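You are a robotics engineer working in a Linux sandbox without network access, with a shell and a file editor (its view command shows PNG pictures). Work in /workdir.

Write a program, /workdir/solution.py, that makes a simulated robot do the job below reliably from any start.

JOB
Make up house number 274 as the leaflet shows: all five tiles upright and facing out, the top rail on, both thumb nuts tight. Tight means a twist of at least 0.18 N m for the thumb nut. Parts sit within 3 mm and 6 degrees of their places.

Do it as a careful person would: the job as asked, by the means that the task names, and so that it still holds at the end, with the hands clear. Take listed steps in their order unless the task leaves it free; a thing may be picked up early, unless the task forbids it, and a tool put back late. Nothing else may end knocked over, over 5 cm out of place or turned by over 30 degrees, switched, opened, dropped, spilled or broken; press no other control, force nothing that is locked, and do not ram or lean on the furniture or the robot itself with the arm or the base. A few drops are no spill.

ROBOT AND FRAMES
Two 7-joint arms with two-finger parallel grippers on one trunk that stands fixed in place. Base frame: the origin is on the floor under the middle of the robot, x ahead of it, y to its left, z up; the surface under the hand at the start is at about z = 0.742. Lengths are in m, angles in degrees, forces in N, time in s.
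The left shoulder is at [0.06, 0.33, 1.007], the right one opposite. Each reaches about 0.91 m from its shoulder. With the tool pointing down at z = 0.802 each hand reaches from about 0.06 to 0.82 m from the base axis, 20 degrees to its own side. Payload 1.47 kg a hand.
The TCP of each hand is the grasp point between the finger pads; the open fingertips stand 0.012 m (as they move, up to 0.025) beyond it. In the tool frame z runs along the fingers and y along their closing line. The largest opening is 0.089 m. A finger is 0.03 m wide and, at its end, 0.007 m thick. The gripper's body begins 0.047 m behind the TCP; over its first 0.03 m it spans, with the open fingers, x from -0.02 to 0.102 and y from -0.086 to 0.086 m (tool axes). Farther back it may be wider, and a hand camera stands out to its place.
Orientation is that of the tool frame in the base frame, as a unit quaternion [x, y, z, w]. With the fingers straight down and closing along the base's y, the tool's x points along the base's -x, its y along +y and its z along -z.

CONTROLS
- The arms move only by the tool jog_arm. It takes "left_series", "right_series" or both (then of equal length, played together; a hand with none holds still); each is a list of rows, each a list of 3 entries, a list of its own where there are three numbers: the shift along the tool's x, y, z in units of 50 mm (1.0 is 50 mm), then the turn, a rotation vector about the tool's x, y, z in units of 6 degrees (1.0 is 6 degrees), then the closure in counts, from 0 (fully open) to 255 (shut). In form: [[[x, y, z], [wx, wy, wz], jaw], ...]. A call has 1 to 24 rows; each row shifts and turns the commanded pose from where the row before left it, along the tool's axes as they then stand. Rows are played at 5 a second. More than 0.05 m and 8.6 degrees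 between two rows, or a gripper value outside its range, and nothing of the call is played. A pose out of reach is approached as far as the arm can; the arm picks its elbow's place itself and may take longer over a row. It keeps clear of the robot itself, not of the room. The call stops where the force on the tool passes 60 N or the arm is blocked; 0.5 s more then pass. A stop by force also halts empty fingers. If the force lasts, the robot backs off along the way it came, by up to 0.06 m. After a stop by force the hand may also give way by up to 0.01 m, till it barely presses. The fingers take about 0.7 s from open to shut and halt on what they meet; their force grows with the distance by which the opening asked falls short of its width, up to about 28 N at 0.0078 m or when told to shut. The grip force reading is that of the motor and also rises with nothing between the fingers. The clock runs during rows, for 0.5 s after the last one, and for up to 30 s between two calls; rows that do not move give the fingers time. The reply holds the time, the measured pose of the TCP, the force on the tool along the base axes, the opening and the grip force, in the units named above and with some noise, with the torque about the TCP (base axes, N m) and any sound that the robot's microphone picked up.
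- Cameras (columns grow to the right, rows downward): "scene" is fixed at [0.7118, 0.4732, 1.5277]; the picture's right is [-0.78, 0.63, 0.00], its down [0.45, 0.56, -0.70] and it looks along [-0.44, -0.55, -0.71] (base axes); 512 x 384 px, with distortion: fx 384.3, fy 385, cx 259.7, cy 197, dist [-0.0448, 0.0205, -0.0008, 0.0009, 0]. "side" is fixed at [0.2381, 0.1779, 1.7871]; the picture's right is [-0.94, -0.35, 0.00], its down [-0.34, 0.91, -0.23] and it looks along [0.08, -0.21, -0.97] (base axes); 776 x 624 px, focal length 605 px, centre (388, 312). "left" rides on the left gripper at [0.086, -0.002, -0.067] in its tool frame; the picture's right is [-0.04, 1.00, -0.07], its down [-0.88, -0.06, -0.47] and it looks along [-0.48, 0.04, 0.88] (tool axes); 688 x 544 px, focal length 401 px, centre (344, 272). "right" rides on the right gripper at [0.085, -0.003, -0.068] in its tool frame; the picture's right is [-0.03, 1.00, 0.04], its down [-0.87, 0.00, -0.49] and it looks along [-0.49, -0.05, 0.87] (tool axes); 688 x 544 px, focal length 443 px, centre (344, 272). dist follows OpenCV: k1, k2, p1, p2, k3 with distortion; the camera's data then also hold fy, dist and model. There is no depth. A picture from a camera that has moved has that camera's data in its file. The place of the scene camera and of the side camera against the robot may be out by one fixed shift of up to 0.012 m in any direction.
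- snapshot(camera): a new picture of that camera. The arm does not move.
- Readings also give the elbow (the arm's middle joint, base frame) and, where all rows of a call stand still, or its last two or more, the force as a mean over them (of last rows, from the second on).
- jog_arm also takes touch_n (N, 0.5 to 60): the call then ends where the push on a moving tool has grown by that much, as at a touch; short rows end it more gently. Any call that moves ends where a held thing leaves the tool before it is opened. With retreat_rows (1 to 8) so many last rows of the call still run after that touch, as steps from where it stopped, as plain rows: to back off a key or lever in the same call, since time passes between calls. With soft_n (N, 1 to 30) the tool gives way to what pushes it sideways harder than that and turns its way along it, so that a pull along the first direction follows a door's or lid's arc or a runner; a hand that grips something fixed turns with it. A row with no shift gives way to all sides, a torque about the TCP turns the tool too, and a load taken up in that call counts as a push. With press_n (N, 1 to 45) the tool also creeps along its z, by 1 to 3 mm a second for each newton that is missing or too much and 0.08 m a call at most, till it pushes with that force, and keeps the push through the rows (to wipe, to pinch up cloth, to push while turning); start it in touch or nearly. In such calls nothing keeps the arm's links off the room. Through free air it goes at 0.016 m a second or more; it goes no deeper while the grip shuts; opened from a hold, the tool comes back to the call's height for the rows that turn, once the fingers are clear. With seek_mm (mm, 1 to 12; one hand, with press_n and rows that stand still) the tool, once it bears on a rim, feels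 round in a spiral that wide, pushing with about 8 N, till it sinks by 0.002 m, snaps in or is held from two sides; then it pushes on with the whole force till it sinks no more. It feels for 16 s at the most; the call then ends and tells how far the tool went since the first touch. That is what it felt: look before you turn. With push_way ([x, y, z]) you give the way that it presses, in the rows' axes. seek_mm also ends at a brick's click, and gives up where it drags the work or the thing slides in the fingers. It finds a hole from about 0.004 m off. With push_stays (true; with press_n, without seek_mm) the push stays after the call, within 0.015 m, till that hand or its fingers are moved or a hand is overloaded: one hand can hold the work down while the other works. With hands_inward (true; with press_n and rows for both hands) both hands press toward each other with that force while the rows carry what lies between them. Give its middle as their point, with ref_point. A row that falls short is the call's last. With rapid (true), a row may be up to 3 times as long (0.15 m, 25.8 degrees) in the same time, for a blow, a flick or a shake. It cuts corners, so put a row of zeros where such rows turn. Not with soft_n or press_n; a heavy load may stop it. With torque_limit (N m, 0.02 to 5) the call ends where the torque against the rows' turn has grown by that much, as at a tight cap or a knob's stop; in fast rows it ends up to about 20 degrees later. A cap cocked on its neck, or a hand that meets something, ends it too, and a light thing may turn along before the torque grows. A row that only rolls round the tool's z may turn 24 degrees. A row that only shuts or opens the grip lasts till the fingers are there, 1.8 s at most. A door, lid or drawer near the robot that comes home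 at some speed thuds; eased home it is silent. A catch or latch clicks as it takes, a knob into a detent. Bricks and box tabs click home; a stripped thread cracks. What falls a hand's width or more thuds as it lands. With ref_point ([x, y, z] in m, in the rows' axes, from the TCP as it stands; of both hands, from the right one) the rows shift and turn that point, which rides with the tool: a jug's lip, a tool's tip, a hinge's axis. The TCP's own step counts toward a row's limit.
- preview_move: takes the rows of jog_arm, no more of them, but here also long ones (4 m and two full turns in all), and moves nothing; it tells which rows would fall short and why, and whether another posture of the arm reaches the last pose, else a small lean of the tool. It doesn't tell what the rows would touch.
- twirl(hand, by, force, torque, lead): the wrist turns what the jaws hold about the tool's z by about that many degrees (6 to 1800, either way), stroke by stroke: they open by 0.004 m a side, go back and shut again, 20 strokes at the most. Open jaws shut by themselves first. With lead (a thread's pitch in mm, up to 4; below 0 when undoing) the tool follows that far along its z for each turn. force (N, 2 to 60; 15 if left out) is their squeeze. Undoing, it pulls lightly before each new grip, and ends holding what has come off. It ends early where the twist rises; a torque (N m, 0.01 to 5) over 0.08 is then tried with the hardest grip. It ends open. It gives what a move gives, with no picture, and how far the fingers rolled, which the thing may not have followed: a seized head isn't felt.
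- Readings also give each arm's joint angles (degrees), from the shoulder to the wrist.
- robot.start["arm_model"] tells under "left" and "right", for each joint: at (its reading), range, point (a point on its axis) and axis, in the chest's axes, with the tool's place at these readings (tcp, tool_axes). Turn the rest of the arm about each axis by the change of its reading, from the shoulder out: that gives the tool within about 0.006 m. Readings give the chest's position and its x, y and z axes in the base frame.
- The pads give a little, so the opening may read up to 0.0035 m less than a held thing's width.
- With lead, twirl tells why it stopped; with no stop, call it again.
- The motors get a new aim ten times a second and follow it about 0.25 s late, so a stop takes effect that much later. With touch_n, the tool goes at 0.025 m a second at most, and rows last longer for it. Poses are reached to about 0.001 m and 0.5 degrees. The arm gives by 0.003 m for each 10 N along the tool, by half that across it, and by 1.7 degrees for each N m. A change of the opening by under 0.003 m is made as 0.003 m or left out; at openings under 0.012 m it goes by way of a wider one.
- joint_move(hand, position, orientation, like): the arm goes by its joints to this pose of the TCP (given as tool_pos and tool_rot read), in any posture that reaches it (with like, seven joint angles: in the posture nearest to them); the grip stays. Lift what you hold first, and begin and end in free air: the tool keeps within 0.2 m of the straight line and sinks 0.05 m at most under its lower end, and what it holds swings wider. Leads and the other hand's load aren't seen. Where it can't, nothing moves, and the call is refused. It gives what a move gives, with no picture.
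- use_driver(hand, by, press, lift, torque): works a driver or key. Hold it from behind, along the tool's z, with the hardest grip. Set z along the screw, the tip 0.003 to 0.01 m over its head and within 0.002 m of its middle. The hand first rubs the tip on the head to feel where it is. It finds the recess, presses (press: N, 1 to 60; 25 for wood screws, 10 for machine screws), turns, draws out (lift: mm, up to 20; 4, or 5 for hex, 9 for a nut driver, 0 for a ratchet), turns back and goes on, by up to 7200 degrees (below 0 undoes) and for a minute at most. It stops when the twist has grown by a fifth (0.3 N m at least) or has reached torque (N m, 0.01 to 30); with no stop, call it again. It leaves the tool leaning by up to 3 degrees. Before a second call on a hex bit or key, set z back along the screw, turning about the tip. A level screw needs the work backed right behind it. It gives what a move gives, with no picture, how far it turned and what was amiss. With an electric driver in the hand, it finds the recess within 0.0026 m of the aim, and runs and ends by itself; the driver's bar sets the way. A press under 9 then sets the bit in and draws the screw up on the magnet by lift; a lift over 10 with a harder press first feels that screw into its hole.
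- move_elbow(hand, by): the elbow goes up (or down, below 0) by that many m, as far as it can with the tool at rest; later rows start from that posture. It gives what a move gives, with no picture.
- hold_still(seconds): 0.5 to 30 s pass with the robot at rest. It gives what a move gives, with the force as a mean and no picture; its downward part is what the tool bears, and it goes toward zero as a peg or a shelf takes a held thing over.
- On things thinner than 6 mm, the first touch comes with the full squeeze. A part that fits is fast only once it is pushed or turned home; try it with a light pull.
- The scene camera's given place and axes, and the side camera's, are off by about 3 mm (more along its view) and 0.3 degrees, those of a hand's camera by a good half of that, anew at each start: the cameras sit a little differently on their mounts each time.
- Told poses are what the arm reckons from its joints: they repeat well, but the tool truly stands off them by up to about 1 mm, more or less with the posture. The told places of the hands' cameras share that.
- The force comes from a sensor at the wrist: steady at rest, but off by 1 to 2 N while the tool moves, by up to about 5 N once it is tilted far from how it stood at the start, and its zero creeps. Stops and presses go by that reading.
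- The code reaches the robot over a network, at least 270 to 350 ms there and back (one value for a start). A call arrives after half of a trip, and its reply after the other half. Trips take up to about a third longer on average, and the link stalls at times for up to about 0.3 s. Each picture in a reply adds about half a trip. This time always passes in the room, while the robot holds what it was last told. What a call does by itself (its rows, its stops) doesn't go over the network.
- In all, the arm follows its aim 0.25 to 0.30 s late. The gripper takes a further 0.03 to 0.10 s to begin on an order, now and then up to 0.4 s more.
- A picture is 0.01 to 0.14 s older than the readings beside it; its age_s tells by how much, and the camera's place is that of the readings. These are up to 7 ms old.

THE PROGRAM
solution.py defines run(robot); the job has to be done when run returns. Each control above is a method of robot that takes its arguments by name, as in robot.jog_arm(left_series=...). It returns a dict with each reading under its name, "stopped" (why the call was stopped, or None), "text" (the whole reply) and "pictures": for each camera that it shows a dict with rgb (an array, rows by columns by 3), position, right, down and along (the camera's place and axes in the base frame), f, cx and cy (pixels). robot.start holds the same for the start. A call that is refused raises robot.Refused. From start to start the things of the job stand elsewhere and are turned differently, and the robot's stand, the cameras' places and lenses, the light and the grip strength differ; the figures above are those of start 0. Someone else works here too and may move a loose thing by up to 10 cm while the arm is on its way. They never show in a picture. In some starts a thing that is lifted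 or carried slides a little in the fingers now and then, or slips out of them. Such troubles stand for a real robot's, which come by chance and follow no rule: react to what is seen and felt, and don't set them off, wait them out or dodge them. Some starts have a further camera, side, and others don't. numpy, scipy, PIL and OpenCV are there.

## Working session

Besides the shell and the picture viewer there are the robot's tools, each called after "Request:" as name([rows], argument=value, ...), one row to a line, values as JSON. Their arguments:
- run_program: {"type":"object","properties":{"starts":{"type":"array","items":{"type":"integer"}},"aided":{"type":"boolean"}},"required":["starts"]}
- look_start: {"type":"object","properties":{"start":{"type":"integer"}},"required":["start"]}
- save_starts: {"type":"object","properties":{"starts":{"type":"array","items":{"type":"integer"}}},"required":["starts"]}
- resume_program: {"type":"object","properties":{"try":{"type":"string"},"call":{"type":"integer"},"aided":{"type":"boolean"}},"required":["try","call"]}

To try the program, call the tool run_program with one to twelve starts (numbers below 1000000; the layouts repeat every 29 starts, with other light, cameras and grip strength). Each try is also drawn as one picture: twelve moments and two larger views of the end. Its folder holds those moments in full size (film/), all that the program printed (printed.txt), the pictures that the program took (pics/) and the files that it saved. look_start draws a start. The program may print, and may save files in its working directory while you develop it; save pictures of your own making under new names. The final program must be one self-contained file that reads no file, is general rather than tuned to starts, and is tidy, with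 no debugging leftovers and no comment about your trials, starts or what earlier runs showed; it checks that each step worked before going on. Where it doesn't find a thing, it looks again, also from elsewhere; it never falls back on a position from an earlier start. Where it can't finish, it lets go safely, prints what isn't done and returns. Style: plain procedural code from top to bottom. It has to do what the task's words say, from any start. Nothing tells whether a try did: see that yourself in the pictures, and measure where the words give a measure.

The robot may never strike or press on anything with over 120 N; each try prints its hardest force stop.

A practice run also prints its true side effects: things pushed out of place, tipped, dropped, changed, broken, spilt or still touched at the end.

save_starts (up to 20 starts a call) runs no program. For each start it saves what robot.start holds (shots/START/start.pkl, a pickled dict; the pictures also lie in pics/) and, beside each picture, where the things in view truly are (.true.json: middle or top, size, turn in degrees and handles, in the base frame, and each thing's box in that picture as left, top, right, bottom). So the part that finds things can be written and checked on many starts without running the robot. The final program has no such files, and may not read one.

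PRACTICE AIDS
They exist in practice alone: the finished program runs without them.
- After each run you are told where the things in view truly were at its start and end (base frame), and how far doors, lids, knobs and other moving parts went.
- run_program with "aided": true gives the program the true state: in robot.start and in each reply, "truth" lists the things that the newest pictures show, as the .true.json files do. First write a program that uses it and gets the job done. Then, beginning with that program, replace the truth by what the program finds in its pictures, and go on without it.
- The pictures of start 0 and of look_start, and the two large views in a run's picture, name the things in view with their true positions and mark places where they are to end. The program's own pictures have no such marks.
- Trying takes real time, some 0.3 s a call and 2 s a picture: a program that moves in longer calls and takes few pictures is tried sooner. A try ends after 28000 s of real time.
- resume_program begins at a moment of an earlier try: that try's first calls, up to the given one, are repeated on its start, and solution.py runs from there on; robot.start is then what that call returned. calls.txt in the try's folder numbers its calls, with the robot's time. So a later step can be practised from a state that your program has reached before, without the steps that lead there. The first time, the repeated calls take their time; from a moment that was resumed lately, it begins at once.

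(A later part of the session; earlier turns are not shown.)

```bash
cd /workdir && cat parts/60_plan.py parts/62_track.py parts/57_read.py
```

```text
# ---------------------------------------------------------------- choosing a hold

def grip(low, yaw, lean, across, spare, cost=0.0, cant=0, along=0, steady=True):
    """A way to hold a part: the tool's pose in the part's axes, the fingers' lowest corner at the height low.

    across is the part's width between the pads and spare what they open beyond it; all lengths in mm.
    A hold that is not steady only serves to get a part out of a tight spot.
    """
    across *= MM * world["scale"]
    slant = np.radians(lean)
    tip = np.array([along + 11 * np.sin(2 * slant), 0, low * world["scale"] + 15 * abs(np.sin(slant)) + 0.3 * abs(cant)])
    hold = pose(rotation=turn_about(Z, yaw)) @ pose(tip * MM, turn_about(X, cant) @ pointing(0, lean))
    return {"hold": hold @ pose(-tip_reach(across) * Z), "width": across, "opening": across + spare * MM,
            "steady": steady, "cost": cost + (lean / 28) ** 2 + (cant / 2.5) ** 2 + (along / 25) ** 2}


def carried(body):
    return any(rig[hand]["held"] is body for hand in HANDS)


def fallen(body):
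    return body["shape"] is TILE and body["pose"][2, 2] < 0.8 and not carried(body)


def side_by_side(first, second):
    """Whether two hands have room to hold a body in these ways at once."""
    one, two = (gripper("left", shifted(way["hold"], 2 * Z), way["opening"])[:3] for way in (first, second))
    return 65 < angle_between(first["hold"][:3, 2], second["hold"][:3, 2]) < 115 and clearance(one, two) > 0.012


def rescue_grips(tile):
    """Holds from above on a fallen tile."""
    ways = []
    for base in [base for base in Rotation.create_group("O").as_matrix() if tile["pose"][2, :3] @ base[:, 2] > 0.55]:
        length, across, height = np.abs(base.T) @ (50, 8, 80)
        spare = min(10, OPEN / MM - across * world["scale"])
        for lean, side, depth in itertools.product((-20, 0, 20, 40), (-1, 0, 1), (6, 14) if height < 10 else (12, 20)):
            way = grip(height / 2 - depth, 0, lean, across, spare, across / 20 + 20 / depth, 0, side * max(length / 2 - 20, 0))
            ways.append(dict(way, hold=pose(rotation=base) @ way["hold"], steady=False))
    return ways


def grips(body):
    if fallen(body):
        return rescue_grips(body)
    if body["shape"] is TILE:
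        return [grip(low + up, yaw + half, lean, across, spare, cost + up / 8)
                for low, yaw, across, spare, cost in ((12.5, 0, 8, 18, 0), (16, 90, 50, 8, 2))
                for up in (0, 8) for half in (0, 180) for lean in range(-60, 61, 10)]
    if body["shape"] is RAIL:
        return [grip(2, 0, lean, 20, 9, 0, cant, along)
                for lean in range(-30, 61, 15) for cant in range(-9, 10, 3) for along in range(-50, 51, 25)] + [
            grip(low, 0, lean, across, 6, cost, cant, along, False) for lean in (-15, 15, 45) for cant in range(-24, 25, 6)
            for low, across, cost, spots in ((2, 20, 0, (-50, 0, 50)), (2, 20, 30, (-100, 100)), (16, 4, 40, (0,)))
            for along in spots]
    return [grip(2, 0, lean, 25, 12) for lean in range(-30, 61, 10)] + [grip(1, 0, 60, 25, 12, 8, along=-9)] + [
        grip(1.7, 0, lean, 25, 8, 0, cant, along, False)
        for lean in (-20, -10, 0, 10, 25, 45) for cant in (-15, 0, 15) for along in (-6, 0, 6)]


def alike(body, matrix):
    """All poses in which the part is the same as in this one."""
    step = 15 if body["shape"] is NUT else 180 if body["shape"] is RAIL else 360
    return [matrix @ pose(rotation=turn_about(Z, yaw)) for yaw in range(0, 360, step)]


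def fits(way, target, opening, body):
    """Whether the gripper, open and shut, has room at the target, apart from the body that it is to hold."""
    parts, shut = gripper(way["hand"], target, opening), fingers({"tool": target, "opening": way["width"]})
    return (clearance(parts[:2] + shut, everything(body)) > 1.2 * MM
            and clearance(parts[2:], everything(body)) > (6 if way["steady"] else 3) * MM)


def easiest(body, way, place, last=False):
    """How the hand best holds the body at a place: the cost, the body's pose and the height of letting go."""
    if last and not way["steady"]:
        return np.inf, None, 0
    hand, is_tile = way["hand"], body["shape"] is TILE
    places = alike(body, place)
    steps = [(0, 0), (0.03, 0), (0.09, 0)] if is_tile else [(0, 0), (0.035, 0)]
    if last and body["shape"] is NUT:
        steps += [(0, -60)]
    targets = [[shifted(matrix, rise * Z) @ pose(rotation=turn_about(Z, yaw)) @ way["hold"] for rise, yaw in steps]
               for matrix in places]
    costs = [max(strain(hand, target) for target in row) for row in targets]
    opening = way["width"] + 5 * MM if last else way["opening"]
    for index in np.argsort(costs)[:np.isfinite(costs).sum()]:
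        for drop in np.arange(0, 0.041, 0.004) if last and is_tile else (0,):
            if all(fits(way, shifted(target, max(drop - rise, 0) * Z), opening, body)
                   for target, (rise, _) in zip(targets[index], steps)):
                return costs[index] + 60 * drop, places[index], drop
    return np.inf, None, 0


def bay(index):
    return on_part(world["frame"], BAYS[index], -0.3, BAY_FLOOR + 40)


def base_under(seat):
    """The frame or the holder to which a tile's seat belongs."""
    return min([world["frame"], *of_shape(HOLDER)], key=lambda body: norm((inverse(body["pose"]) @ seat)[:2, 3] * [1, 10]))


def table_places(body):
    """Free places for a body on the table before the frame; a tile lies flat there."""
    lyings = [pose()]
    if body["shape"] is TILE:
        flat = turn_about(X, np.copysign(90, body["pose"][2, 1]))
        lyings = [pose(0.004 * Z, turn_about(Z, yaw) @ flat) for yaw in range(0, 360, 90)]
    places = [on_part(world["frame"], x, y, 0) @ lying for x in (-40, 40, -120, 120, -200, 200) for y in (-90, -115) for lying in lyings]
    return [place for place in places if clearance([dict(body, pose=shifted(place, 0.009 * Z))], everything(body)) > 0.008]


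def free_seats(tile):
    seats = [on_part(holder, x, 0, SLOT_FLOOR + 40) for holder in of_shape(HOLDER) for x in SLOTS]
    return [seat for seat in seats + [bay(index) for index in range(len(BAYS))]
            if all(gap(seat, item["pose"])[0] > 0.03 for item in everything(tile))]


def stopovers(body):
    """Free places where a body can be set down for a new hold."""
    if body["shape"] is not TILE or fallen(body):
        return table_places(body)
    return [place for seat in free_seats(body) for place in (seat, half_turned(seat))]


def meeting(giving, taking):
    """Where above the table a body best passes from one hand's hold to the other's: the cost and the body's pose."""
    best = (np.inf, None, 0)
    if giving["hand"] != taking["hand"] and side_by_side(giving, taking):
        both = {way["hand"]: way["hold"] for way in (giving, taking)}
        left, right = (both[hand][:3, 2] for hand in HANDS)
        square = unit(np.array([np.cross(left, right), right - left, -left - right]))
        for x, y, swing in itertools.product((-150, -50, 50, 150), (-70, -130), (-25, 0, 25)):
            place = pose(on_part(world["frame"], x, y, 180)[:3, 3], turn_about(Z, swing) @ square)
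            cost = sum(strain(hand, place @ hold) for hand, hold in both.items()) + (swing / 25) ** 2 + (place[1, 3] / 0.1) ** 2
            if cost < best[0]:
                cost += sum(500 * (0.04 - room(hand, place @ hold)) for hand, hold in both.items())
                best = min(best, (cost, place, 0), key=lambda option: option[0])
    return best


def handing(way):
    """What it costs to pass a tile from this hold to the other hand, which takes it by its top."""
    tops = [grip(12, half, lean, 8, 18) for half in (0, 180) for lean in (-40, 0, 40)]
    tops += [grip(16, yaw, 0, 50, 8, 4) for yaw in (90, 270)]
    return min(top["cost"] + meeting(way, dict(top, hand=other(way["hand"])))[0] for top in tops), None, 0


def plan(body, goal):
    """The first of the moves, each in one hold, that take a body to its goal most easily.

    A fallen tile is to be passed to the other hand, so its last move has no goal.
    """
    ways = [dict(way, hand=hand) for way in grips(body) for hand in HANDS]
    tolls = np.array([way["cost"] + 5 * body.get("failed", []).count(index) + 14 for index, way in enumerate(ways)])
    table = [[meeting(body["move"], way) if carried(body) else easiest(body, way, body["pose"]) for way in ways],
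             [handing(way) if fallen(body) else easiest(body, way, goal, True) for way in ways]]
    if min(toll + start[0] + end[0] for toll, start, end in zip(tolls, *table)) > (45 if fallen(body) else 28):
        table += [[easiest(body, way, place) for way in ways] for place in stopovers(body)]
    costs = np.array([[entry[0] for entry in row] for row in table])
    legs = costs[:, None] + costs + tolls
    totals = legs[0, 1:] + shortest_path(legs.min(2), indices=1)[1:, None]
    stop, index = np.unravel_index(totals.argmin(), totals.shape)
    _, end, drop = table[stop + 1][index]
    return dict(ways[index], index=index, cost=totals.min(), start=table[0][index][1], goal=end, drop=drop, last=stop == 0)


def plan_strokes(nut, descent):
    """The hold, its first pose and the angle of the strokes with which a nut is run down most quickly."""
    best = {"cost": np.inf}
    for way, hand in itertools.product([way for way in grips(nut) if way["steady"]], HANDS):
        places = alike(nut, nut["pose"])
        costs = np.array([strain(hand, place @ way["hold"]) for place in places])
        for index in np.flatnonzero(np.isfinite(costs)):
            if not fits(dict(way, hand=hand), shifted(places[index] @ way["hold"], -descent * Z), way["opening"], nut):
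                costs[index] = np.inf
        for count, index in itertools.product(range(2, 13, 2), range(len(places))):
            cost = way["cost"] + costs[np.arange(index - count, index + 1)].max() + 60 / count
            if cost < best["cost"]:
                best = dict(way, hand=hand, cost=cost, start=places[index], angle=15 * count)
    if best["cost"] == np.inf:
        raise RuntimeError("no hand has room to turn it")
    return best


# ---------------------------------------------------------------- keeping track of the parts

def refit(body, views, sigmas, pivot=np.zeros(3), screens=(), slides=(0,)):
    """The pose near a body's expected one that the pictures bear out best; notes how well as its fit."""
    others, best = [*everything(body), *screens], {"fit": -1}
    for breadth, slide in itertools.product((0, 1, 3), slides):
        start = shifted(body["pose"], -slide * Z)
        trial = dict(body, pose=start)
        if breadth:
            search(trial, views, breadth * sigmas, others, pivot)
        refine(trial, views, max(breadth, 1) * sigmas / 2, others, pivot, (6, 4, 3), start)
        trial["fit"] = agreement(trial, views, others)
        if trial["fit"] > best["fit"] + 0.05 + 0.02 * breadth:
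            best = trial
        if best["fit"] > 0.7:
            break
    body["fit"] = best["fit"]
    return best["pose"]


def move_with_tiles(body, matrix):
    for tile in of_shape(TILE):
        if tile["holder"] is body:
            tile["pose"] = matrix @ inverse(body["pose"]) @ tile["pose"]
    body["pose"] = matrix


def still_there(body, views, least=0.4):
    """Refits a resting body to new pictures; False if they don't show it about where it was."""
    up = np.round(np.abs(body["pose"][2, :3]))
    matrix = refit(body, views, spread(*(2 - 1.5 * up), *(1.5 * up + X if body["shape"] is TILE else 0.7 * up)))
    near = gap(matrix, body["pose"])[0] < 0.012
    if near and body["fit"] > max(least, 0.4):
        move_with_tiles(body, matrix)
    return near and body["fit"] > least


def see_in_hand(body, move, view):
    """Refits a held body; between the pads it can only slide and pivot."""
    hand, closing = move["hand"], np.round(np.abs(move["hold"][:3, 1]))
    sigmas = spread(*(2.5 - 2.2 * closing), *(0.3 + 2.2 * closing))
    screens = [] if view["hand"] == hand else gripper(hand, tool(hand), width(hand))
    if body["shape"] is RAIL:
        sigmas[[0, 3]] = 4 * MM if screens else 1e-7, 0.005 + abs(move["hold"][2, 1])
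    slides = np.arange(0, 0.025, 0.006) if screens and body["shape"] is TILE else (0,)
    matrix = refit(body, [view], sigmas, apply(move["hold"], (tip_reach(move["width"]) - 8 * MM) * Z), screens, slides)
    if body["fit"] > 0.4:
        body["pose"] = matrix


def show(body, move):
    """Holds a body before the other hand's camera, over the table, to see how it has slid in the fingers."""
    hand, helper = move["hand"], other(move["hand"])
    toward = 90 if hand == "left" else -90
    square = turn_about(Z, -90 - heading(move["hold"][:3, 1])) @ move["hold"][:3, :3]
    options = []
    for x, y, swing, slant in itertools.product((-150, -50, 50, 150), (-60, -140, -220), (-25, 0, 25), (-20, 20)):
        target = pose(on_part(world["frame"], x, y, 240)[:3, 3], turn_about(Z, swing + slant) @ square)
        rotation = pointing(swing - toward, 30, swing + toward)
        post = pose(target[:3, 3] - 0.03 * Z - rotation @ apply(mount(helper), 0.33 * Z), rotation)
        cost = strain(hand, target) + strain(helper, post) - 500 * (room(hand, target) + room(helper, post))
        options.append((cost + (swing / 25) ** 2 + (y / 200) ** 2 + (x / 200) ** 2, target, post))
    _, target, post = min(options, key=lambda option: option[0])
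    rig[helper]["opening"] = OPEN
    if travel(hand, target) and travel(helper, post):
        see_in_hand(body, move, photo(helper))
    park(helper)


def is_home(body, seat):
    """Looks from the front, if need be from several sides, whether a part is on its seat; a tile must show its face there."""
    for aside in (0, 0.6, -0.6):
        view = look_at(seat[:3, 3], unit(world["frame"]["pose"][:3, :3] @ [aside, -1, 0.9]), 0.28)
        if body["shape"] is TILE:
            likeness, name = face_seen(seat, [view], [])
            if likeness > 0.7 and name == body["face"]:
                return True
        elif gap(refit(body, [view], spread(1, 0.7, 2, 0, 0.3, 0.3)), seat)[0] < 0.005 and body["fit"] > 0.33:
            return True
    return False


def likeliest_place(body, views):
    """The body as the pictures show it best, apart from the other known ones; None if they don't show it."""
    known, world["things"] = world["things"], everything(body)
    outline, raised = body["shape"], body["pose"][2, 3] > world["table"] + 0.02
    found = [fitted(outline, body["pose"], views, spread(2, 2, 2 * raised, 0, 0, 1), holder=body.get("holder"))]
    if outline is TILE:
        found += [fitted(TILE, seat, views, spread(1, 1, 1, 1, 0, 1), holder=base_under(seat)) for seat in free_seats(body)]
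    else:
        found += (find_holders if outline is HOLDER else find_rails if outline is RAIL else find_nuts)(views)
    found = ([item for item in found if item["fit"] > (0.72 if outline is TILE else 0.55)]
             or [item for item in find_dropped(outline, views, body["pose"]) if item["fit"] > (0.55 if outline is RAIL else 0.67)])
    world["things"] = known
    return max(found, key=lambda item: likelihood(item, body["pose"]), default=None)


def twin_seen(body, matrix, views):
    """Of the poses with the same outline, the one that fits what is seen of a tile's face and is nearest to the last."""
    options = []
    for axis in (0 * Z, Z, X, Y) if "face" in body else (0 * Z, Z):
        twin = matrix @ pose(rotation=turn(np.pi * axis))
        likeness, name = face_seen(twin, views, everything(body)) if "face" in body else (0, "")
        options.append((-likeness if name else -0.7, gap(twin, body["pose"])[1], twin))
    return min(options, key=lambda option: option[:2])[2]


def inspect(body):
    """Looks closely from two sides at how a part lies."""
    aside = body["pose"][:3, int(abs(body["pose"][2, 1]) < 0.7)] * (X + Y)
    views = [look_at(body["pose"][:3, 3], unit(side * aside + Z), 0.22) for side in (0.7, -0.7)]
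    matrix = twin_seen(body, refit(body, views, spread(*[2] * 3, *[0.5 if body["shape"] is RAIL else 3] * 3)), views)
    if body["fit"] > 0.4:
        body["pose"] = shifted(matrix, max(-clearance([dict(body, pose=matrix)], []), world["table"] - matrix[2, 3], 0) * Z)
    return body["fit"] > 0.4


def find_again(body):
    """Looks over the whole table for a part that is not where it was, and notes what else has been moved."""
    last = body["pose"]
    for shift in OVERVIEW_SHIFTS:
        views, body["pose"] = overview(shift), last
        on_table = [item for item in of_shape(HOLDER) + of_shape(RAIL) + of_shape(NUT)
                    if item is not body and item["pose"][2, 3] < world["table"] + 0.02]
        for item in on_table + [body]:
            found = likeliest_place(item, views)
            if found:
                move_with_tiles(item, twin_seen(item, found["pose"], views))
                item["holder"] = found.get("holder")
        if found and ("dropped" not in found and body["shape"] is not TILE or inspect(body)):
            return
    raise RuntimeError("it is not to be seen anywhere")

# ---------------------------------------------------------------- reading the tiles

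FACES = ("sprig", "1", "2", "4", "5", "7", "9")
# The ink on the middle of each face, in cells of 3 mm.
GLYPHS = """
............ ............ ............ ............ ............ ............ ............
............ ............ ............ ............ ............ ............ ............
.....+#-.... ............ ............ ............ ............ ............ ............
..-++##++-.. .....-++.... ..-+++#+-... .......+#-.. ...++++++... ..-+++++++-. ...-++++-...
..+####+##.. ...-+##+.... ..-+..-##-.. ......+##-.. ...######... ..-#######.. ..-##..##...
..+######+.. ...--+#+.... ..-+...+#+.. .....-+##-.. ...+........ ..-+....++.. ..+#+..+#+..
..-######+.. .....+#+.... .......+#+.. .....+-##-.. ...+........ ..--....#-.. ..##+..+#+..
..+#+#####.. .....+#+.... .......##+.. ....-+.##-.. ...+........ .......++... ..##+..+##..
..-++####+.. .....+#+.... ......-##-.. ...-+..##-.. ...#++++-... .......#-... ..+#+..-##..
....-##+.... .....+#+.... ......+#-... ...+-..##-.. ...-..-##-.. ......+#.... ..-##+-+##..
.....-+..... .....+#+.... .....+#-.... ..-+...##-.. .......+#+.. ......#+.... ....-+-+##..
.--...-...-- .....+#+.... ....++...... ..##+++###-. .......-##.. .....+#-.... .......+#+..
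.++-..-.-++. .....+#+.... ...++....... ..+++++##+-. ..-....-##.. ....-#+..... ..--...+#+..
.-++-.-.++-. .....+#+.... ..-#++++++.. .......##-.. ..+-...+#+.. ....+#-..... ..+-..-##...
..-++.--++.. ...--##+--.. ..+#######.. .......##-.. ..++--+#+... ....#+...... ..-#--+#-...
...++--++-.. ...-------.. ............ ............ ..------.... ....--...... ...----.....
....----.... ............ ............ ............ ............ ............ ............
...----....- ............ ...--......- ...--....... ............ ...--....... ............
""".split()


def face_seen(matrix, views, others):
    """The likeness and name of the glyph that best matches the front of a tile at that pose."""
    grid = np.stack(np.meshgrid(np.arange(-21.5, 22), -4.2, np.arange(33.5, -27, -1)), -1)[0].transpose(1, 0, 2)
    spots = apply(matrix, grid * MM * world["scale"])
    best = (0.0, "")
    for view in views:
        slant = unit(matrix[:3, 3] - camera(view)[:3, 3]) @ matrix[:3, 1]
        if slant > 0.25 and in_sight(view, spots[6:-6:6, 6:-6:6].reshape(-1, 3), others).mean() > 0.9:
            patch = blurred(sample(tones(view), project(view, spots))[..., 1], 1.2)
            patch /= np.percentile(patch, 88, axis=1, keepdims=True)
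            for index, name in enumerate(FACES):
                glyph = np.float32([["#+-.".index(cell) for cell in row] for row in GLYPHS[index::len(FACES)]])
                likeness = cv2.matchTemplate(patch, cv2.resize(glyph, None, fx=3, fy=3), cv2.TM_CCOEFF_NORMED).max()
                best = max(best, (float(likeness), name))
    return best


def read_tile(tile, views):
    """Names a tile's face if a picture shows it clearly, and turns its pose so that the face is its front."""
    sides = [(*face_seen(matrix, views, everything(tile)), matrix) for matrix in (tile["pose"], half_turned(tile["pose"]))]
    likeness, name, matrix = max(sides, key=lambda side: side[0])
    if likeness > 0.8:
        tile.update(face=name, pose=matrix)


def read_tiles(views):
    """Looks at both sides of the holders, then at single tiles, till the five tiles of the number are known."""
    tiles, holders = of_shape(TILE), of_shape(HOLDER)
    for bodies, height, distance in ((holders, 50, 0.3), (holders, 50, 0.26), (tiles, 0, 0.2)):
        for body, side in itertools.product(bodies, (1, -1)):
            unread = [tile for tile in tiles if "face" not in tile and (body is tile or body is tile["holder"])]
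            if unread:
                views.append(look_at(on_part(body, 0, 0, height)[:3, 3], unit(side * body["pose"][:3, 1] + Z), distance))
                if not still_there(unread[0]["holder"], views[-1:]):
                    find_again(unread[0]["holder"])
            for tile in unread:
                read_tile(tile, views)
            faces = [tile.get("face") for tile in tiles]
            if all(faces.count(face) >= NUMBER.count(face) for face in NUMBER):
                return
        find_again(holders[0])
    raise RuntimeError("the five tiles of the number were not all recognised")
```

```bash
cd /workdir && cat parts/40_vision.py parts/45_move.py
```

```text
# ---------------------------------------------------------------- pictures

def camera_pose(picture):
    axes = np.column_stack([picture["right"], picture["down"], picture["along"]])
    return pose(picture["position"], Rotation.from_matrix(axes).as_matrix())


def as_view(hand, picture, opening):
    return {"hand": hand, "rgb": np.asarray(picture["rgb"], np.uint8), "f": picture["f"], "opening": opening,
            "centre": np.array([picture["cx"], picture["cy"]]) - 0.5,
            "tool": camera_pose(picture) @ inverse(rig[hand]["mount"])}


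def photo(hand):
    return as_view(hand, call("snapshot", camera=hand)["pictures"][hand], width(hand))


def mount(hand):
    return rig[hand]["mount"] @ rig[hand]["trim"]


def camera(view):
    return view["tool"] @ mount(view["hand"])


def project(view, points):
    local = apply(inverse(camera(view)), points)
    return view["centre"] + view["f"] * local[..., :2] / np.maximum(local[..., 2:], 1e-3)


def sample(image, pixels):
    pixels = np.clip(pixels, -9, 9999).astype(np.float32)
    return np.concatenate([cv2.remap(image, pixels[row:row + 30000], None, cv2.INTER_LINEAR, None, cv2.BORDER_REPLICATE)
                           for row in range(0, len(pixels), 30000)])


def in_picture(view, pixels, border=5):
    return ((pixels > border) & (pixels < np.array(view["rgb"].shape[1::-1]) - 1 - border)).all(-1)


def blurred(image, sigma):
    return cv2.GaussianBlur(image, (0, 0), sigma)


def tones(view):
    """The picture with its dark tones spread, so that edges on black parts count too."""
    if "tones" not in view:
        view["tones"] = blurred(np.sqrt(view["rgb"].astype(np.float32) + 6), 0.7)
    return view["tones"]


def placement(body):
    """Takes the points of a body's shape into the base frame."""
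    return body["pose"] @ np.diag([body.get("scale", world["scale"])] * 3 + [1])


def fingers(view):
    """Both fingers as they stand in a view; y points away from the grip and z ends at the tip."""
    place = np.array([0, view["opening"] / 2, tip_reach(view["opening"])])
    return [{"shape": FINGER, "scale": 1.0, "pose": view["tool"] @ pose(rotation=turn_about(Z, half)) @ pose(place)}
            for half in (0, 180)]


def hidden(points, eye, bodies):
    """Which points a body screens from the eye."""
    screened = np.zeros(len(points), bool)
    for body in bodies:
        to_body = np.linalg.inv(placement(body))
        start = apply(to_body, points).T.copy()
        rate = 1 / (apply(to_body, eye)[:, None] - start + 1e-12)
        for box in body["shape"]["boxes"]:
            low, high = (box[:, :1] + 0.1 * MM - start) * rate, (box[:, 1:] - 0.1 * MM - start) * rate
            screened |= np.minimum(low, high).max(0, initial=0) < np.maximum(low, high).min(0, initial=1)
    return screened


def in_sight(view, points, bodies=()):
    return in_picture(view, project(view, points)) & ~hidden(points, camera(view)[:3, 3], [*bodies, *fingers(view)])


def edges_in_view(body, view, others=(), crowded=False):
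    """Points of the shape on edges that the view shows, their normals in the picture and their edges' numbers."""
    eye = camera(view)[:3, 3]
    skip = int(np.clip(norm(body["pose"][:3, 3] - eye) / 0.12, 1, 3)) if len(body["shape"]["edges"]) > 600 else 1
    edges, numbers = body["shape"]["edges"][::skip], body["shape"]["numbers"][::skip]
    points = apply(placement(body), edges[:, 0])
    tangents, first, second = (edges[:, k] @ body["pose"][:3, :3].T for k in (1, 2, 3))
    sight = unit(eye - points)
    facing = ((first * sight).sum(1) >= 0).astype(int) + ((second * sight).sum(1) >= 0)
    keep = (facing > 0) & (np.abs((tangents * sight).sum(1)) < 0.97) & in_picture(view, project(view, points))
    keep[keep] = in_sight(view, points[keep], [body, *(item for item in others if item is not body)])
    pixels = project(view, points[keep])
    normals = unit(project(view, points[keep] + MM * tangents[keep]) - pixels)[:, ::-1] * [1, -1]
    clear = np.ones(len(pixels), bool)
    if not crowded and len(pixels):
        i, j = cKDTree(pixels).query_pairs(4.5, output_type="ndarray").T
        apart = np.abs(((pixels[i] - pixels[j]) * normals[i]).sum(1))
        clash = (np.abs((normals[i] * normals[j]).sum(1)) > 0.995) & (apart > 0.4) & (apart < 3)
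        clear[np.r_[i[clash], j[clash]]] = False
        clear |= facing[keep] == 1
    return edges[keep, 0][clear], normals[clear], numbers[keep][clear]


def nearest_edges(view, pixels, normals, radius):
    """How far along each normal the picture has an edge (pixels), and how clear it is (0 to 1)."""
    steps = np.arange(-radius - 1, radius + 1.01, 0.5)
    line = pixels[:, None] + steps[:, None] * normals[:, None]
    tangents = (normals[:, ::-1] * [1, -1])[:, None]
    profile = sum(sample(tones(view), line + k * tangents) for k in (-2, -1, 0, 1, 2)) / 5
    slope = norm(profile[:, 2:] - profile[:, :-2])
    before, middle, after = slope[:, :-2], slope[:, 1:-1], slope[:, 2:]
    merit = np.sqrt(middle) * np.exp(-0.5 * (steps[2:-2] / (0.8 * radius)) ** 2) * (middle >= before) * (middle > after)
    best = np.arange(len(pixels)), merit.argmax(1)
    before, middle, after = before[best], middle[best], after[best]
    offsets = steps[2:-2][best[1]] + np.clip(0.25 * (before - after) / np.minimum(before - 2 * middle + after, -1e-6), -1, 1)
    return offsets, (merit[best] > 0) * middle ** 2 / (middle ** 2 + 0.3 ** 2)


# ---------------------------------------------------------------- fitting shapes to pictures

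def spread(x, y, z, about_x, about_y, about_z):
    """Uncertainty along and about a body's own axes, from mm and degrees."""
    return np.maximum(np.r_[np.array([x, y, z]) * MM, np.radians([about_x, about_y, about_z])], 1e-7)


def nudge(change, pivot=np.zeros(3)):
    return pose(change[:3] + pivot, turn(change[3:6])) @ pose(-pivot)


def edge_field(view, sigma):
    """Blurred strength of the picture's edges by their doubled direction."""
    if sigma not in view:
        dx, dy = (cv2.Sobel(tones(view), cv2.CV_32F, k, 1 - k, scale=0.125) for k in (1, 0))
        xx, yy, xy = (dx * dx).sum(2), (dy * dy).sum(2), (dx * dy).sum(2)
        power = xx + yy + 1e-9
        field = np.dstack([xx - yy, 2 * xy]) / (power + 0.6 * np.sqrt(power))[..., None]
        view[sigma] = blurred(field, sigma) * max(1.0, sigma / 1.5)
    return view[sigma]


def search(body, views, sigmas, others=(), pivot=np.zeros(3), blurs=(6, 6, 3, 3, 1.5, 1.5, 0.6), count=300):
    """Coarse fit: draws poses round the best ones so far, against ever sharper edges."""
    random = np.random.default_rng(0)
    start, mean, covariance = body["pose"], np.zeros(6), np.eye(6)
    for sigma in blurs:
        draws = mean + random.standard_normal((count, 6)) @ np.linalg.cholesky(covariance).T
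        draws[0] = mean
        turns = turn(draws[:, 3:] * sigmas[3:]).transpose(0, 2, 1)
        total, used = np.zeros(count), 1
        for view in views:
            local, normals, _ = edges_in_view(body, view, others, crowded=True)
            if len(local) < 8:
                continue
            local, (nx, ny) = local[::len(local) // 400 + 1], normals[::len(local) // 400 + 1].T
            points = (local * body.get("scale", world["scale"]) - pivot) @ turns + pivot + (draws * sigmas)[:, None, :3]
            field = sample(edge_field(view, sigma), project(view, apply(start, points)))
            total += np.maximum(field[..., 0] * (nx * nx - ny * ny) + field[..., 1] * 2 * nx * ny, 0).sum(1)
            used += len(local)
        best = draws[np.argsort(0.001 * (draws ** 2) @ (sigmas > 1e-6) - total / used)[:count // 12]]
        mean = best[:3].mean(0)
        covariance = (best - mean).T @ (best - mean) / len(best) + 0.05 * covariance
        body["pose"] = start @ nudge(mean * sigmas, pivot)


def edge_terms(body, view, seen, radius):
    """Offsets to the picture's edges, their weights, the points and the offsets' rates by those points.

    The points of one edge share its error in the model, so a long edge counts little more than a short one.
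    """
    local, normals, numbers = seen
    points = apply(placement(body), local)
    offsets, clarity = nearest_edges(view, project(view, points), normals, radius)
    seen_at = apply(inverse(camera(view)), points)
    rates = np.c_[normals, -(normals * seen_at[:, :2]).sum(1) / seen_at[:, 2]] * view["f"] / seen_at[:, 2:]
    shared = 0.15 ** 2 + (0.12 * MM * view["f"] / seen_at[:, 2]) ** 2
    weights = clarity / (1 + offsets ** 2 / (shared + (0.3 * radius) ** 2))
    weights /= 0.6 + shared * np.bincount(numbers, weights)[numbers]
    return offsets, weights, points, rates @ camera(view)[:3, :3].T


def twist_rates(points, rates, frame):
    return np.c_[rates @ frame[:3, :3], np.cross(points - frame[:3, 3], rates) @ frame[:3, :3]]


def refine(body, views, sigmas, others=(), pivot=np.zeros(3), radii=(4, 2.5, 2), expected=None):
    """Fine fit by least squares on the edges, held to the expected pose where the pictures say little."""
    anchor = (body["pose"] if expected is None else expected) @ pose(pivot)
    for radius in radii:
        sights = [(view, edges_in_view(body, view, others)) for view in views]
        for _ in range(3):
            centre = body["pose"] @ pose(pivot)
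            moved = inverse(anchor) @ centre
            matrix, pull = np.diag(sigmas ** -2.0), -np.r_[moved[:3, 3], rotvec(moved[:3, :3])] / sigmas ** 2
            for view, seen in sights:
                if len(seen[0]):
                    offsets, weights, points, rates = edge_terms(body, view, seen, radius)
                    slopes = twist_rates(points, rates, centre)
                    matrix += slopes.T * weights @ slopes
                    pull += slopes.T @ (weights * offsets)
            body["pose"] = body["pose"] @ nudge(np.linalg.solve(matrix, pull), pivot)


def agreement(body, views, others=()):
    """How well the pictures bear out a body's edges, from 0 to 1."""
    total, count = 0.0, 0
    for view in views:
        local, normals, _ = edges_in_view(body, view, others)
        if len(local):
            offsets, clarity = nearest_edges(view, project(view, apply(placement(body), local)), normals, 3)
            total += (clarity * np.exp(-0.5 * (offsets / 1.2) ** 2)).sum()
            count += len(local)
    return total / (count + 10)


def calibrate(bodies, views, radii=(5, 3, 2, 2)):
    """Fits the cameras' mounts, the parts' common scale and the table's height along with standing bodies.

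    The fingers tie each camera to its tool; each view's own pose may give a little.
    """
    sigmas = np.r_[0.05, 0.01, np.tile(spread(2, 2, 4, 0.2, 0.2, 0.2), 2),
                   np.tile(spread(9, 9, 0.1, 0.03, 0.03, 5), len(bodies)),
                   np.tile(spread(0.3, 0.3, 0.3, 0.04, 0.04, 0.04), len(views))]
    slots = np.arange(2, len(sigmas)).reshape(-1, 6)
    total = np.zeros(len(sigmas))
    for hand, slot in zip(HANDS, slots):
        total[slot] = np.r_[rig[hand]["trim"][:3, 3], rotvec(rig[hand]["trim"][:3, :3])]
    views = [dict(view, tones=tones(view)) for view in views]
    for radius in radii:
        sights = [[edges_in_view(body, view, world["things"]) for body in bodies + fingers(view)] for view in views]
        for _ in range(3):
            matrix, pull = np.diag(sigmas ** -2.0), -total / sigmas ** 2
            for view, view_slot, sight in zip(views, slots[2 + len(bodies):], sights):
                for index, (body, seen) in enumerate(zip(bodies + fingers(view), sight)):
                    if not len(seen[0]):
                        continue
                    offsets, weights, points, rates = edge_terms(body, view, seen, radius)
                    slopes, where = -twist_rates(points, rates, camera(view)), slots[HANDS.index(view["hand"])]
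                    if index < len(bodies):
                        slopes = np.c_[slopes, ((points - body["pose"][:3, 3]) * rates).sum(1), rates[:, 2],
                                       twist_rates(points, rates, body["pose"]), -twist_rates(points, rates, view["tool"])]
                        where = np.r_[where, 0, 1, slots[2 + index], view_slot]
                    matrix[np.ix_(where, where)] += slopes.T * weights @ slopes
                    pull[where] += slopes.T @ (weights * offsets)
            step = np.linalg.solve(matrix, pull)
            total += step
            world["scale"] *= 1 + step[0]
            world["table"] += step[1]
            for hand, slot in zip(HANDS, slots):
                rig[hand]["trim"] = rig[hand]["trim"] @ nudge(step[slot])
            for body, slot in zip(bodies, slots[2:]):
                body["pose"] = shifted(body["pose"] @ nudge(step[slot]), step[1] * Z)
            for view, slot in zip(views, slots[2 + len(bodies):]):
                view["tool"] = view["tool"] @ nudge(step[slot])


def trim_by_fingers(hand, views):
    """Shifts a camera's mount till both fingers stand where its pictures show them."""
    views = [view for view in views if view["hand"] == hand]
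    for step, sigma in ((1.2 * MM, 3), (0.3 * MM, 1.5)):
        shifts = step * np.array(list(itertools.product(range(-6, 7), range(-6, 7), range(-10, 11))))
        total = -0.2 * (norm(shifts) / (3 * MM)) ** 2
        field = sum(edge_field(view, sigma) for view in views) / len(views)
        for finger in fingers(views[0]):
            local, normals, _ = edges_in_view(finger, views[0])
            points = apply(placement(finger), local) - (shifts @ camera(views[0])[:3, :3].T)[:, None]
            nx, ny = normals.T
            total += (sample(field, project(views[0], points)) * np.c_[nx * nx - ny * ny, 2 * nx * ny]).sum((1, 2))
        rig[hand]["trim"] = rig[hand]["trim"] @ pose(shifts[total.argmax()])


# ---------------------------------------------------------------- moving among the things

def everything(*but):
    return [body for body in world["things"] if not any(body is item for item in but)]


def of_shape(outline):
    return [body for body in world["things"] if body["shape"] is outline]


def solids(bodies):
    """Middles and half axes of the bodies' boxes in the base frame."""
    placed = [(placement(body), body["shape"]["boxes"]) for body in bodies]
    return (np.concatenate([apply(matrix, boxes.mean(2)) for matrix, boxes in placed]),
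            np.concatenate([np.diff(boxes) / 2 * matrix[:3, :3].T for matrix, boxes in placed]))


def clearance(movers, obstacles):
    """A lower bound, by separating axes, of the movers' distance from the obstacles and the table."""
    table = {"shape": SLAB, "pose": pose(world["table"] * Z)}
    (a, a_axes), (b, b_axes) = solids(movers), solids([table, *obstacles])
    i, j = np.nonzero((np.abs(a[:, None] - b) < np.abs(a_axes).sum(1)[:, None] + np.abs(b_axes).sum(1) + 0.04).all(2))
    both = np.concatenate([a_axes[i], b_axes[j]], 1)
    ways = unit(np.concatenate([both, np.cross(a_axes[i][:, :, None], b_axes[j][:, None]).reshape(-1, 9, 3)], 1))
    apart = np.abs(ways @ (a[i] - b[j])[..., None])[..., 0] - np.abs(ways @ both.transpose(0, 2, 1)).sum(2)
    return np.where(norm(ways) > 0.99, apart, -1).max(1).min(initial=0.04)


def gripper(hand, target, opening):
    joint = wrist(hand, target)
    forearm = pose(rig[hand]["shoulder"] + joint, turn_about(Z, heading(joint)))
    return fingers({"tool": target, "opening": opening}) + [{"shape": PALM, "scale": 1.0, "pose": target},
                                                            {"shape": FOREARM, "scale": 1.0, "pose": forearm}]


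def room(hand, target):
    """The clearance that the hand, with what it holds, would have at the target."""
    held = rig[hand]["held"]
    load = [dict(held, pose=target @ inverse(tool(hand)) @ held["pose"])] if held else []
    return clearance(gripper(hand, target, max(width(hand), rig[hand]["opening"])) + load, everything(held))


def aloft(hand, target, level, back=0.0):
    """The target raised to a level, and drawn toward the shoulder by back or as far as the reach demands."""
    inward = -unit(wrist(hand, target) * (X + Y))
    target = shifted(target, (level - target[2, 3]) * Z + back * inward * (slack(hand, target) < 0.25))
    drawn = [shifted(target, step * inward) for step in np.arange(0, 0.3, 0.005)]
    return next((place for place in drawn if slack(hand, place) > 0.02), target)


def travel(hand, target):
    """Goes to the target by the lowest route that keeps clear of everything; tells whether it got there.

    A part is carried low, and away from the table's edge before it is raised.
    """
    ends = [(end, min(room(hand, end) - 2 * MM, 0.65 * room(hand, end))) for end in (tool(hand), target)]
    low = rig[hand]["held"] or gap(tool(hand), target)[0] < 0.08
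    top = max(tool(hand)[2, 3], target[2, 3], 0 if low else world["table"] + 0.15)
    inward = world["frame"]["pose"][:3, 1] if rig[hand]["held"] else Z
    routes = [[]] + [[shifted(tool(hand), 0.05 * inward + rise * Z)] for rise in (0.01, 0.04, 0.08)] if low else []
    routes += [[aloft(hand, end, top + rise, back) for end, _ in ends]
               for rise in (0, 0.04, 0.08, 0.14, 0.2, 0.28) if top + rise < 1.25 for back in (0, 0.09)]
    best, most = None, -np.inf
    for route in routes:
        poses = path(hand, route + [target])
        spare = min(room(hand, step) - min(0.02, *(free + 0.25 * gap(step, end)[0] for end, free in ends))
                    for step in poses)
        spare = min(spare, *(slack(hand, step) for step in poses))
        if spare > min(most + 1.5 * MM, 0):
            best, most = poses, spare
        if spare > 0:
            break
    if most < -0.016 or follow(hand, best):
        return False
    raise_elbow(hand)
    return np.all(np.less(gap(tool(hand), target), (0.006, 2.5)))


def resting(hand):
    side = 1 if hand == "left" else -1
    return pose(rig[hand]["shoulder"] + [0.22, side * 0.15, 0.11], pointing(side * 20))


def park(hand):
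    for _ in range(2):
        if gap(tool(hand), resting(hand))[0] > 0.02:
            travel(hand, resting(hand))


def get_ready(hand, opening):
    """Clears the way for an empty hand, and unwinds its arm if the shoulder or the wrist has flipped over."""
    park(other(hand))
    if np.any(np.abs(reading(hand, "joint angles")[[0, 2, 4]]) > (145, 125, 115)):
        park(hand)
        if room(hand, tool(hand)) > 0.03 and tool(hand)[2, 3] > world["table"] + 0.25:
            with contextlib.suppress(rig["robot"].Refused):
                call("joint_move", hand=hand, position=resting(hand)[:3, 3].tolist(), like=EASY_POSTURE,
                     orientation=Rotation.from_matrix(resting(hand)[:3, :3]).as_quat().tolist())
    rig[hand]["opening"] = opening


def viewpoints(hands, point, toward, distance):
    """Hands and free poses from which they see the point, as nearly as may be from that direction."""
    options = []
    leans = [(0, 0), (-15, 0), (15, 0), (30, 0), (45, 0), (25, 70), (25, -70)]
    for hand, yaw, (lean, way), far in itertools.product(hands, range(-150, 151, 30), leans, (1, 1.3, 1.8)):
        outward = heading(point - rig[hand]["shoulder"])
        rotation = pointing(outward + yaw, lean, outward + way)
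        ray = rotation @ mount(hand)[:3, :3] @ unit(Z - 0.15 * Y)
        target = pose(point - far * distance * ray - rotation @ mount(hand)[:3, 3], rotation)
        cost = (angle_between(-ray, toward) / 14) ** 2 + 5 * far + np.dot(gap(tool(hand), target), (2, 0.006))
        options.append((cost + strain(hand, target), hand, target))
    for cost, hand, target in sorted(options, key=lambda option: option[0]):
        if cost < np.inf and room(hand, target) > 0.025:
            yield hand, target


def look_at(point, toward, distance, hands=HANDS):
    for hand, target in itertools.islice(viewpoints(hands, point, toward, distance), 4):
        get_ready(hand, OPEN)
        if travel(hand, target):
            return photo(hand)
    raise RuntimeError("no hand gets to a place from which it could see the parts")
```

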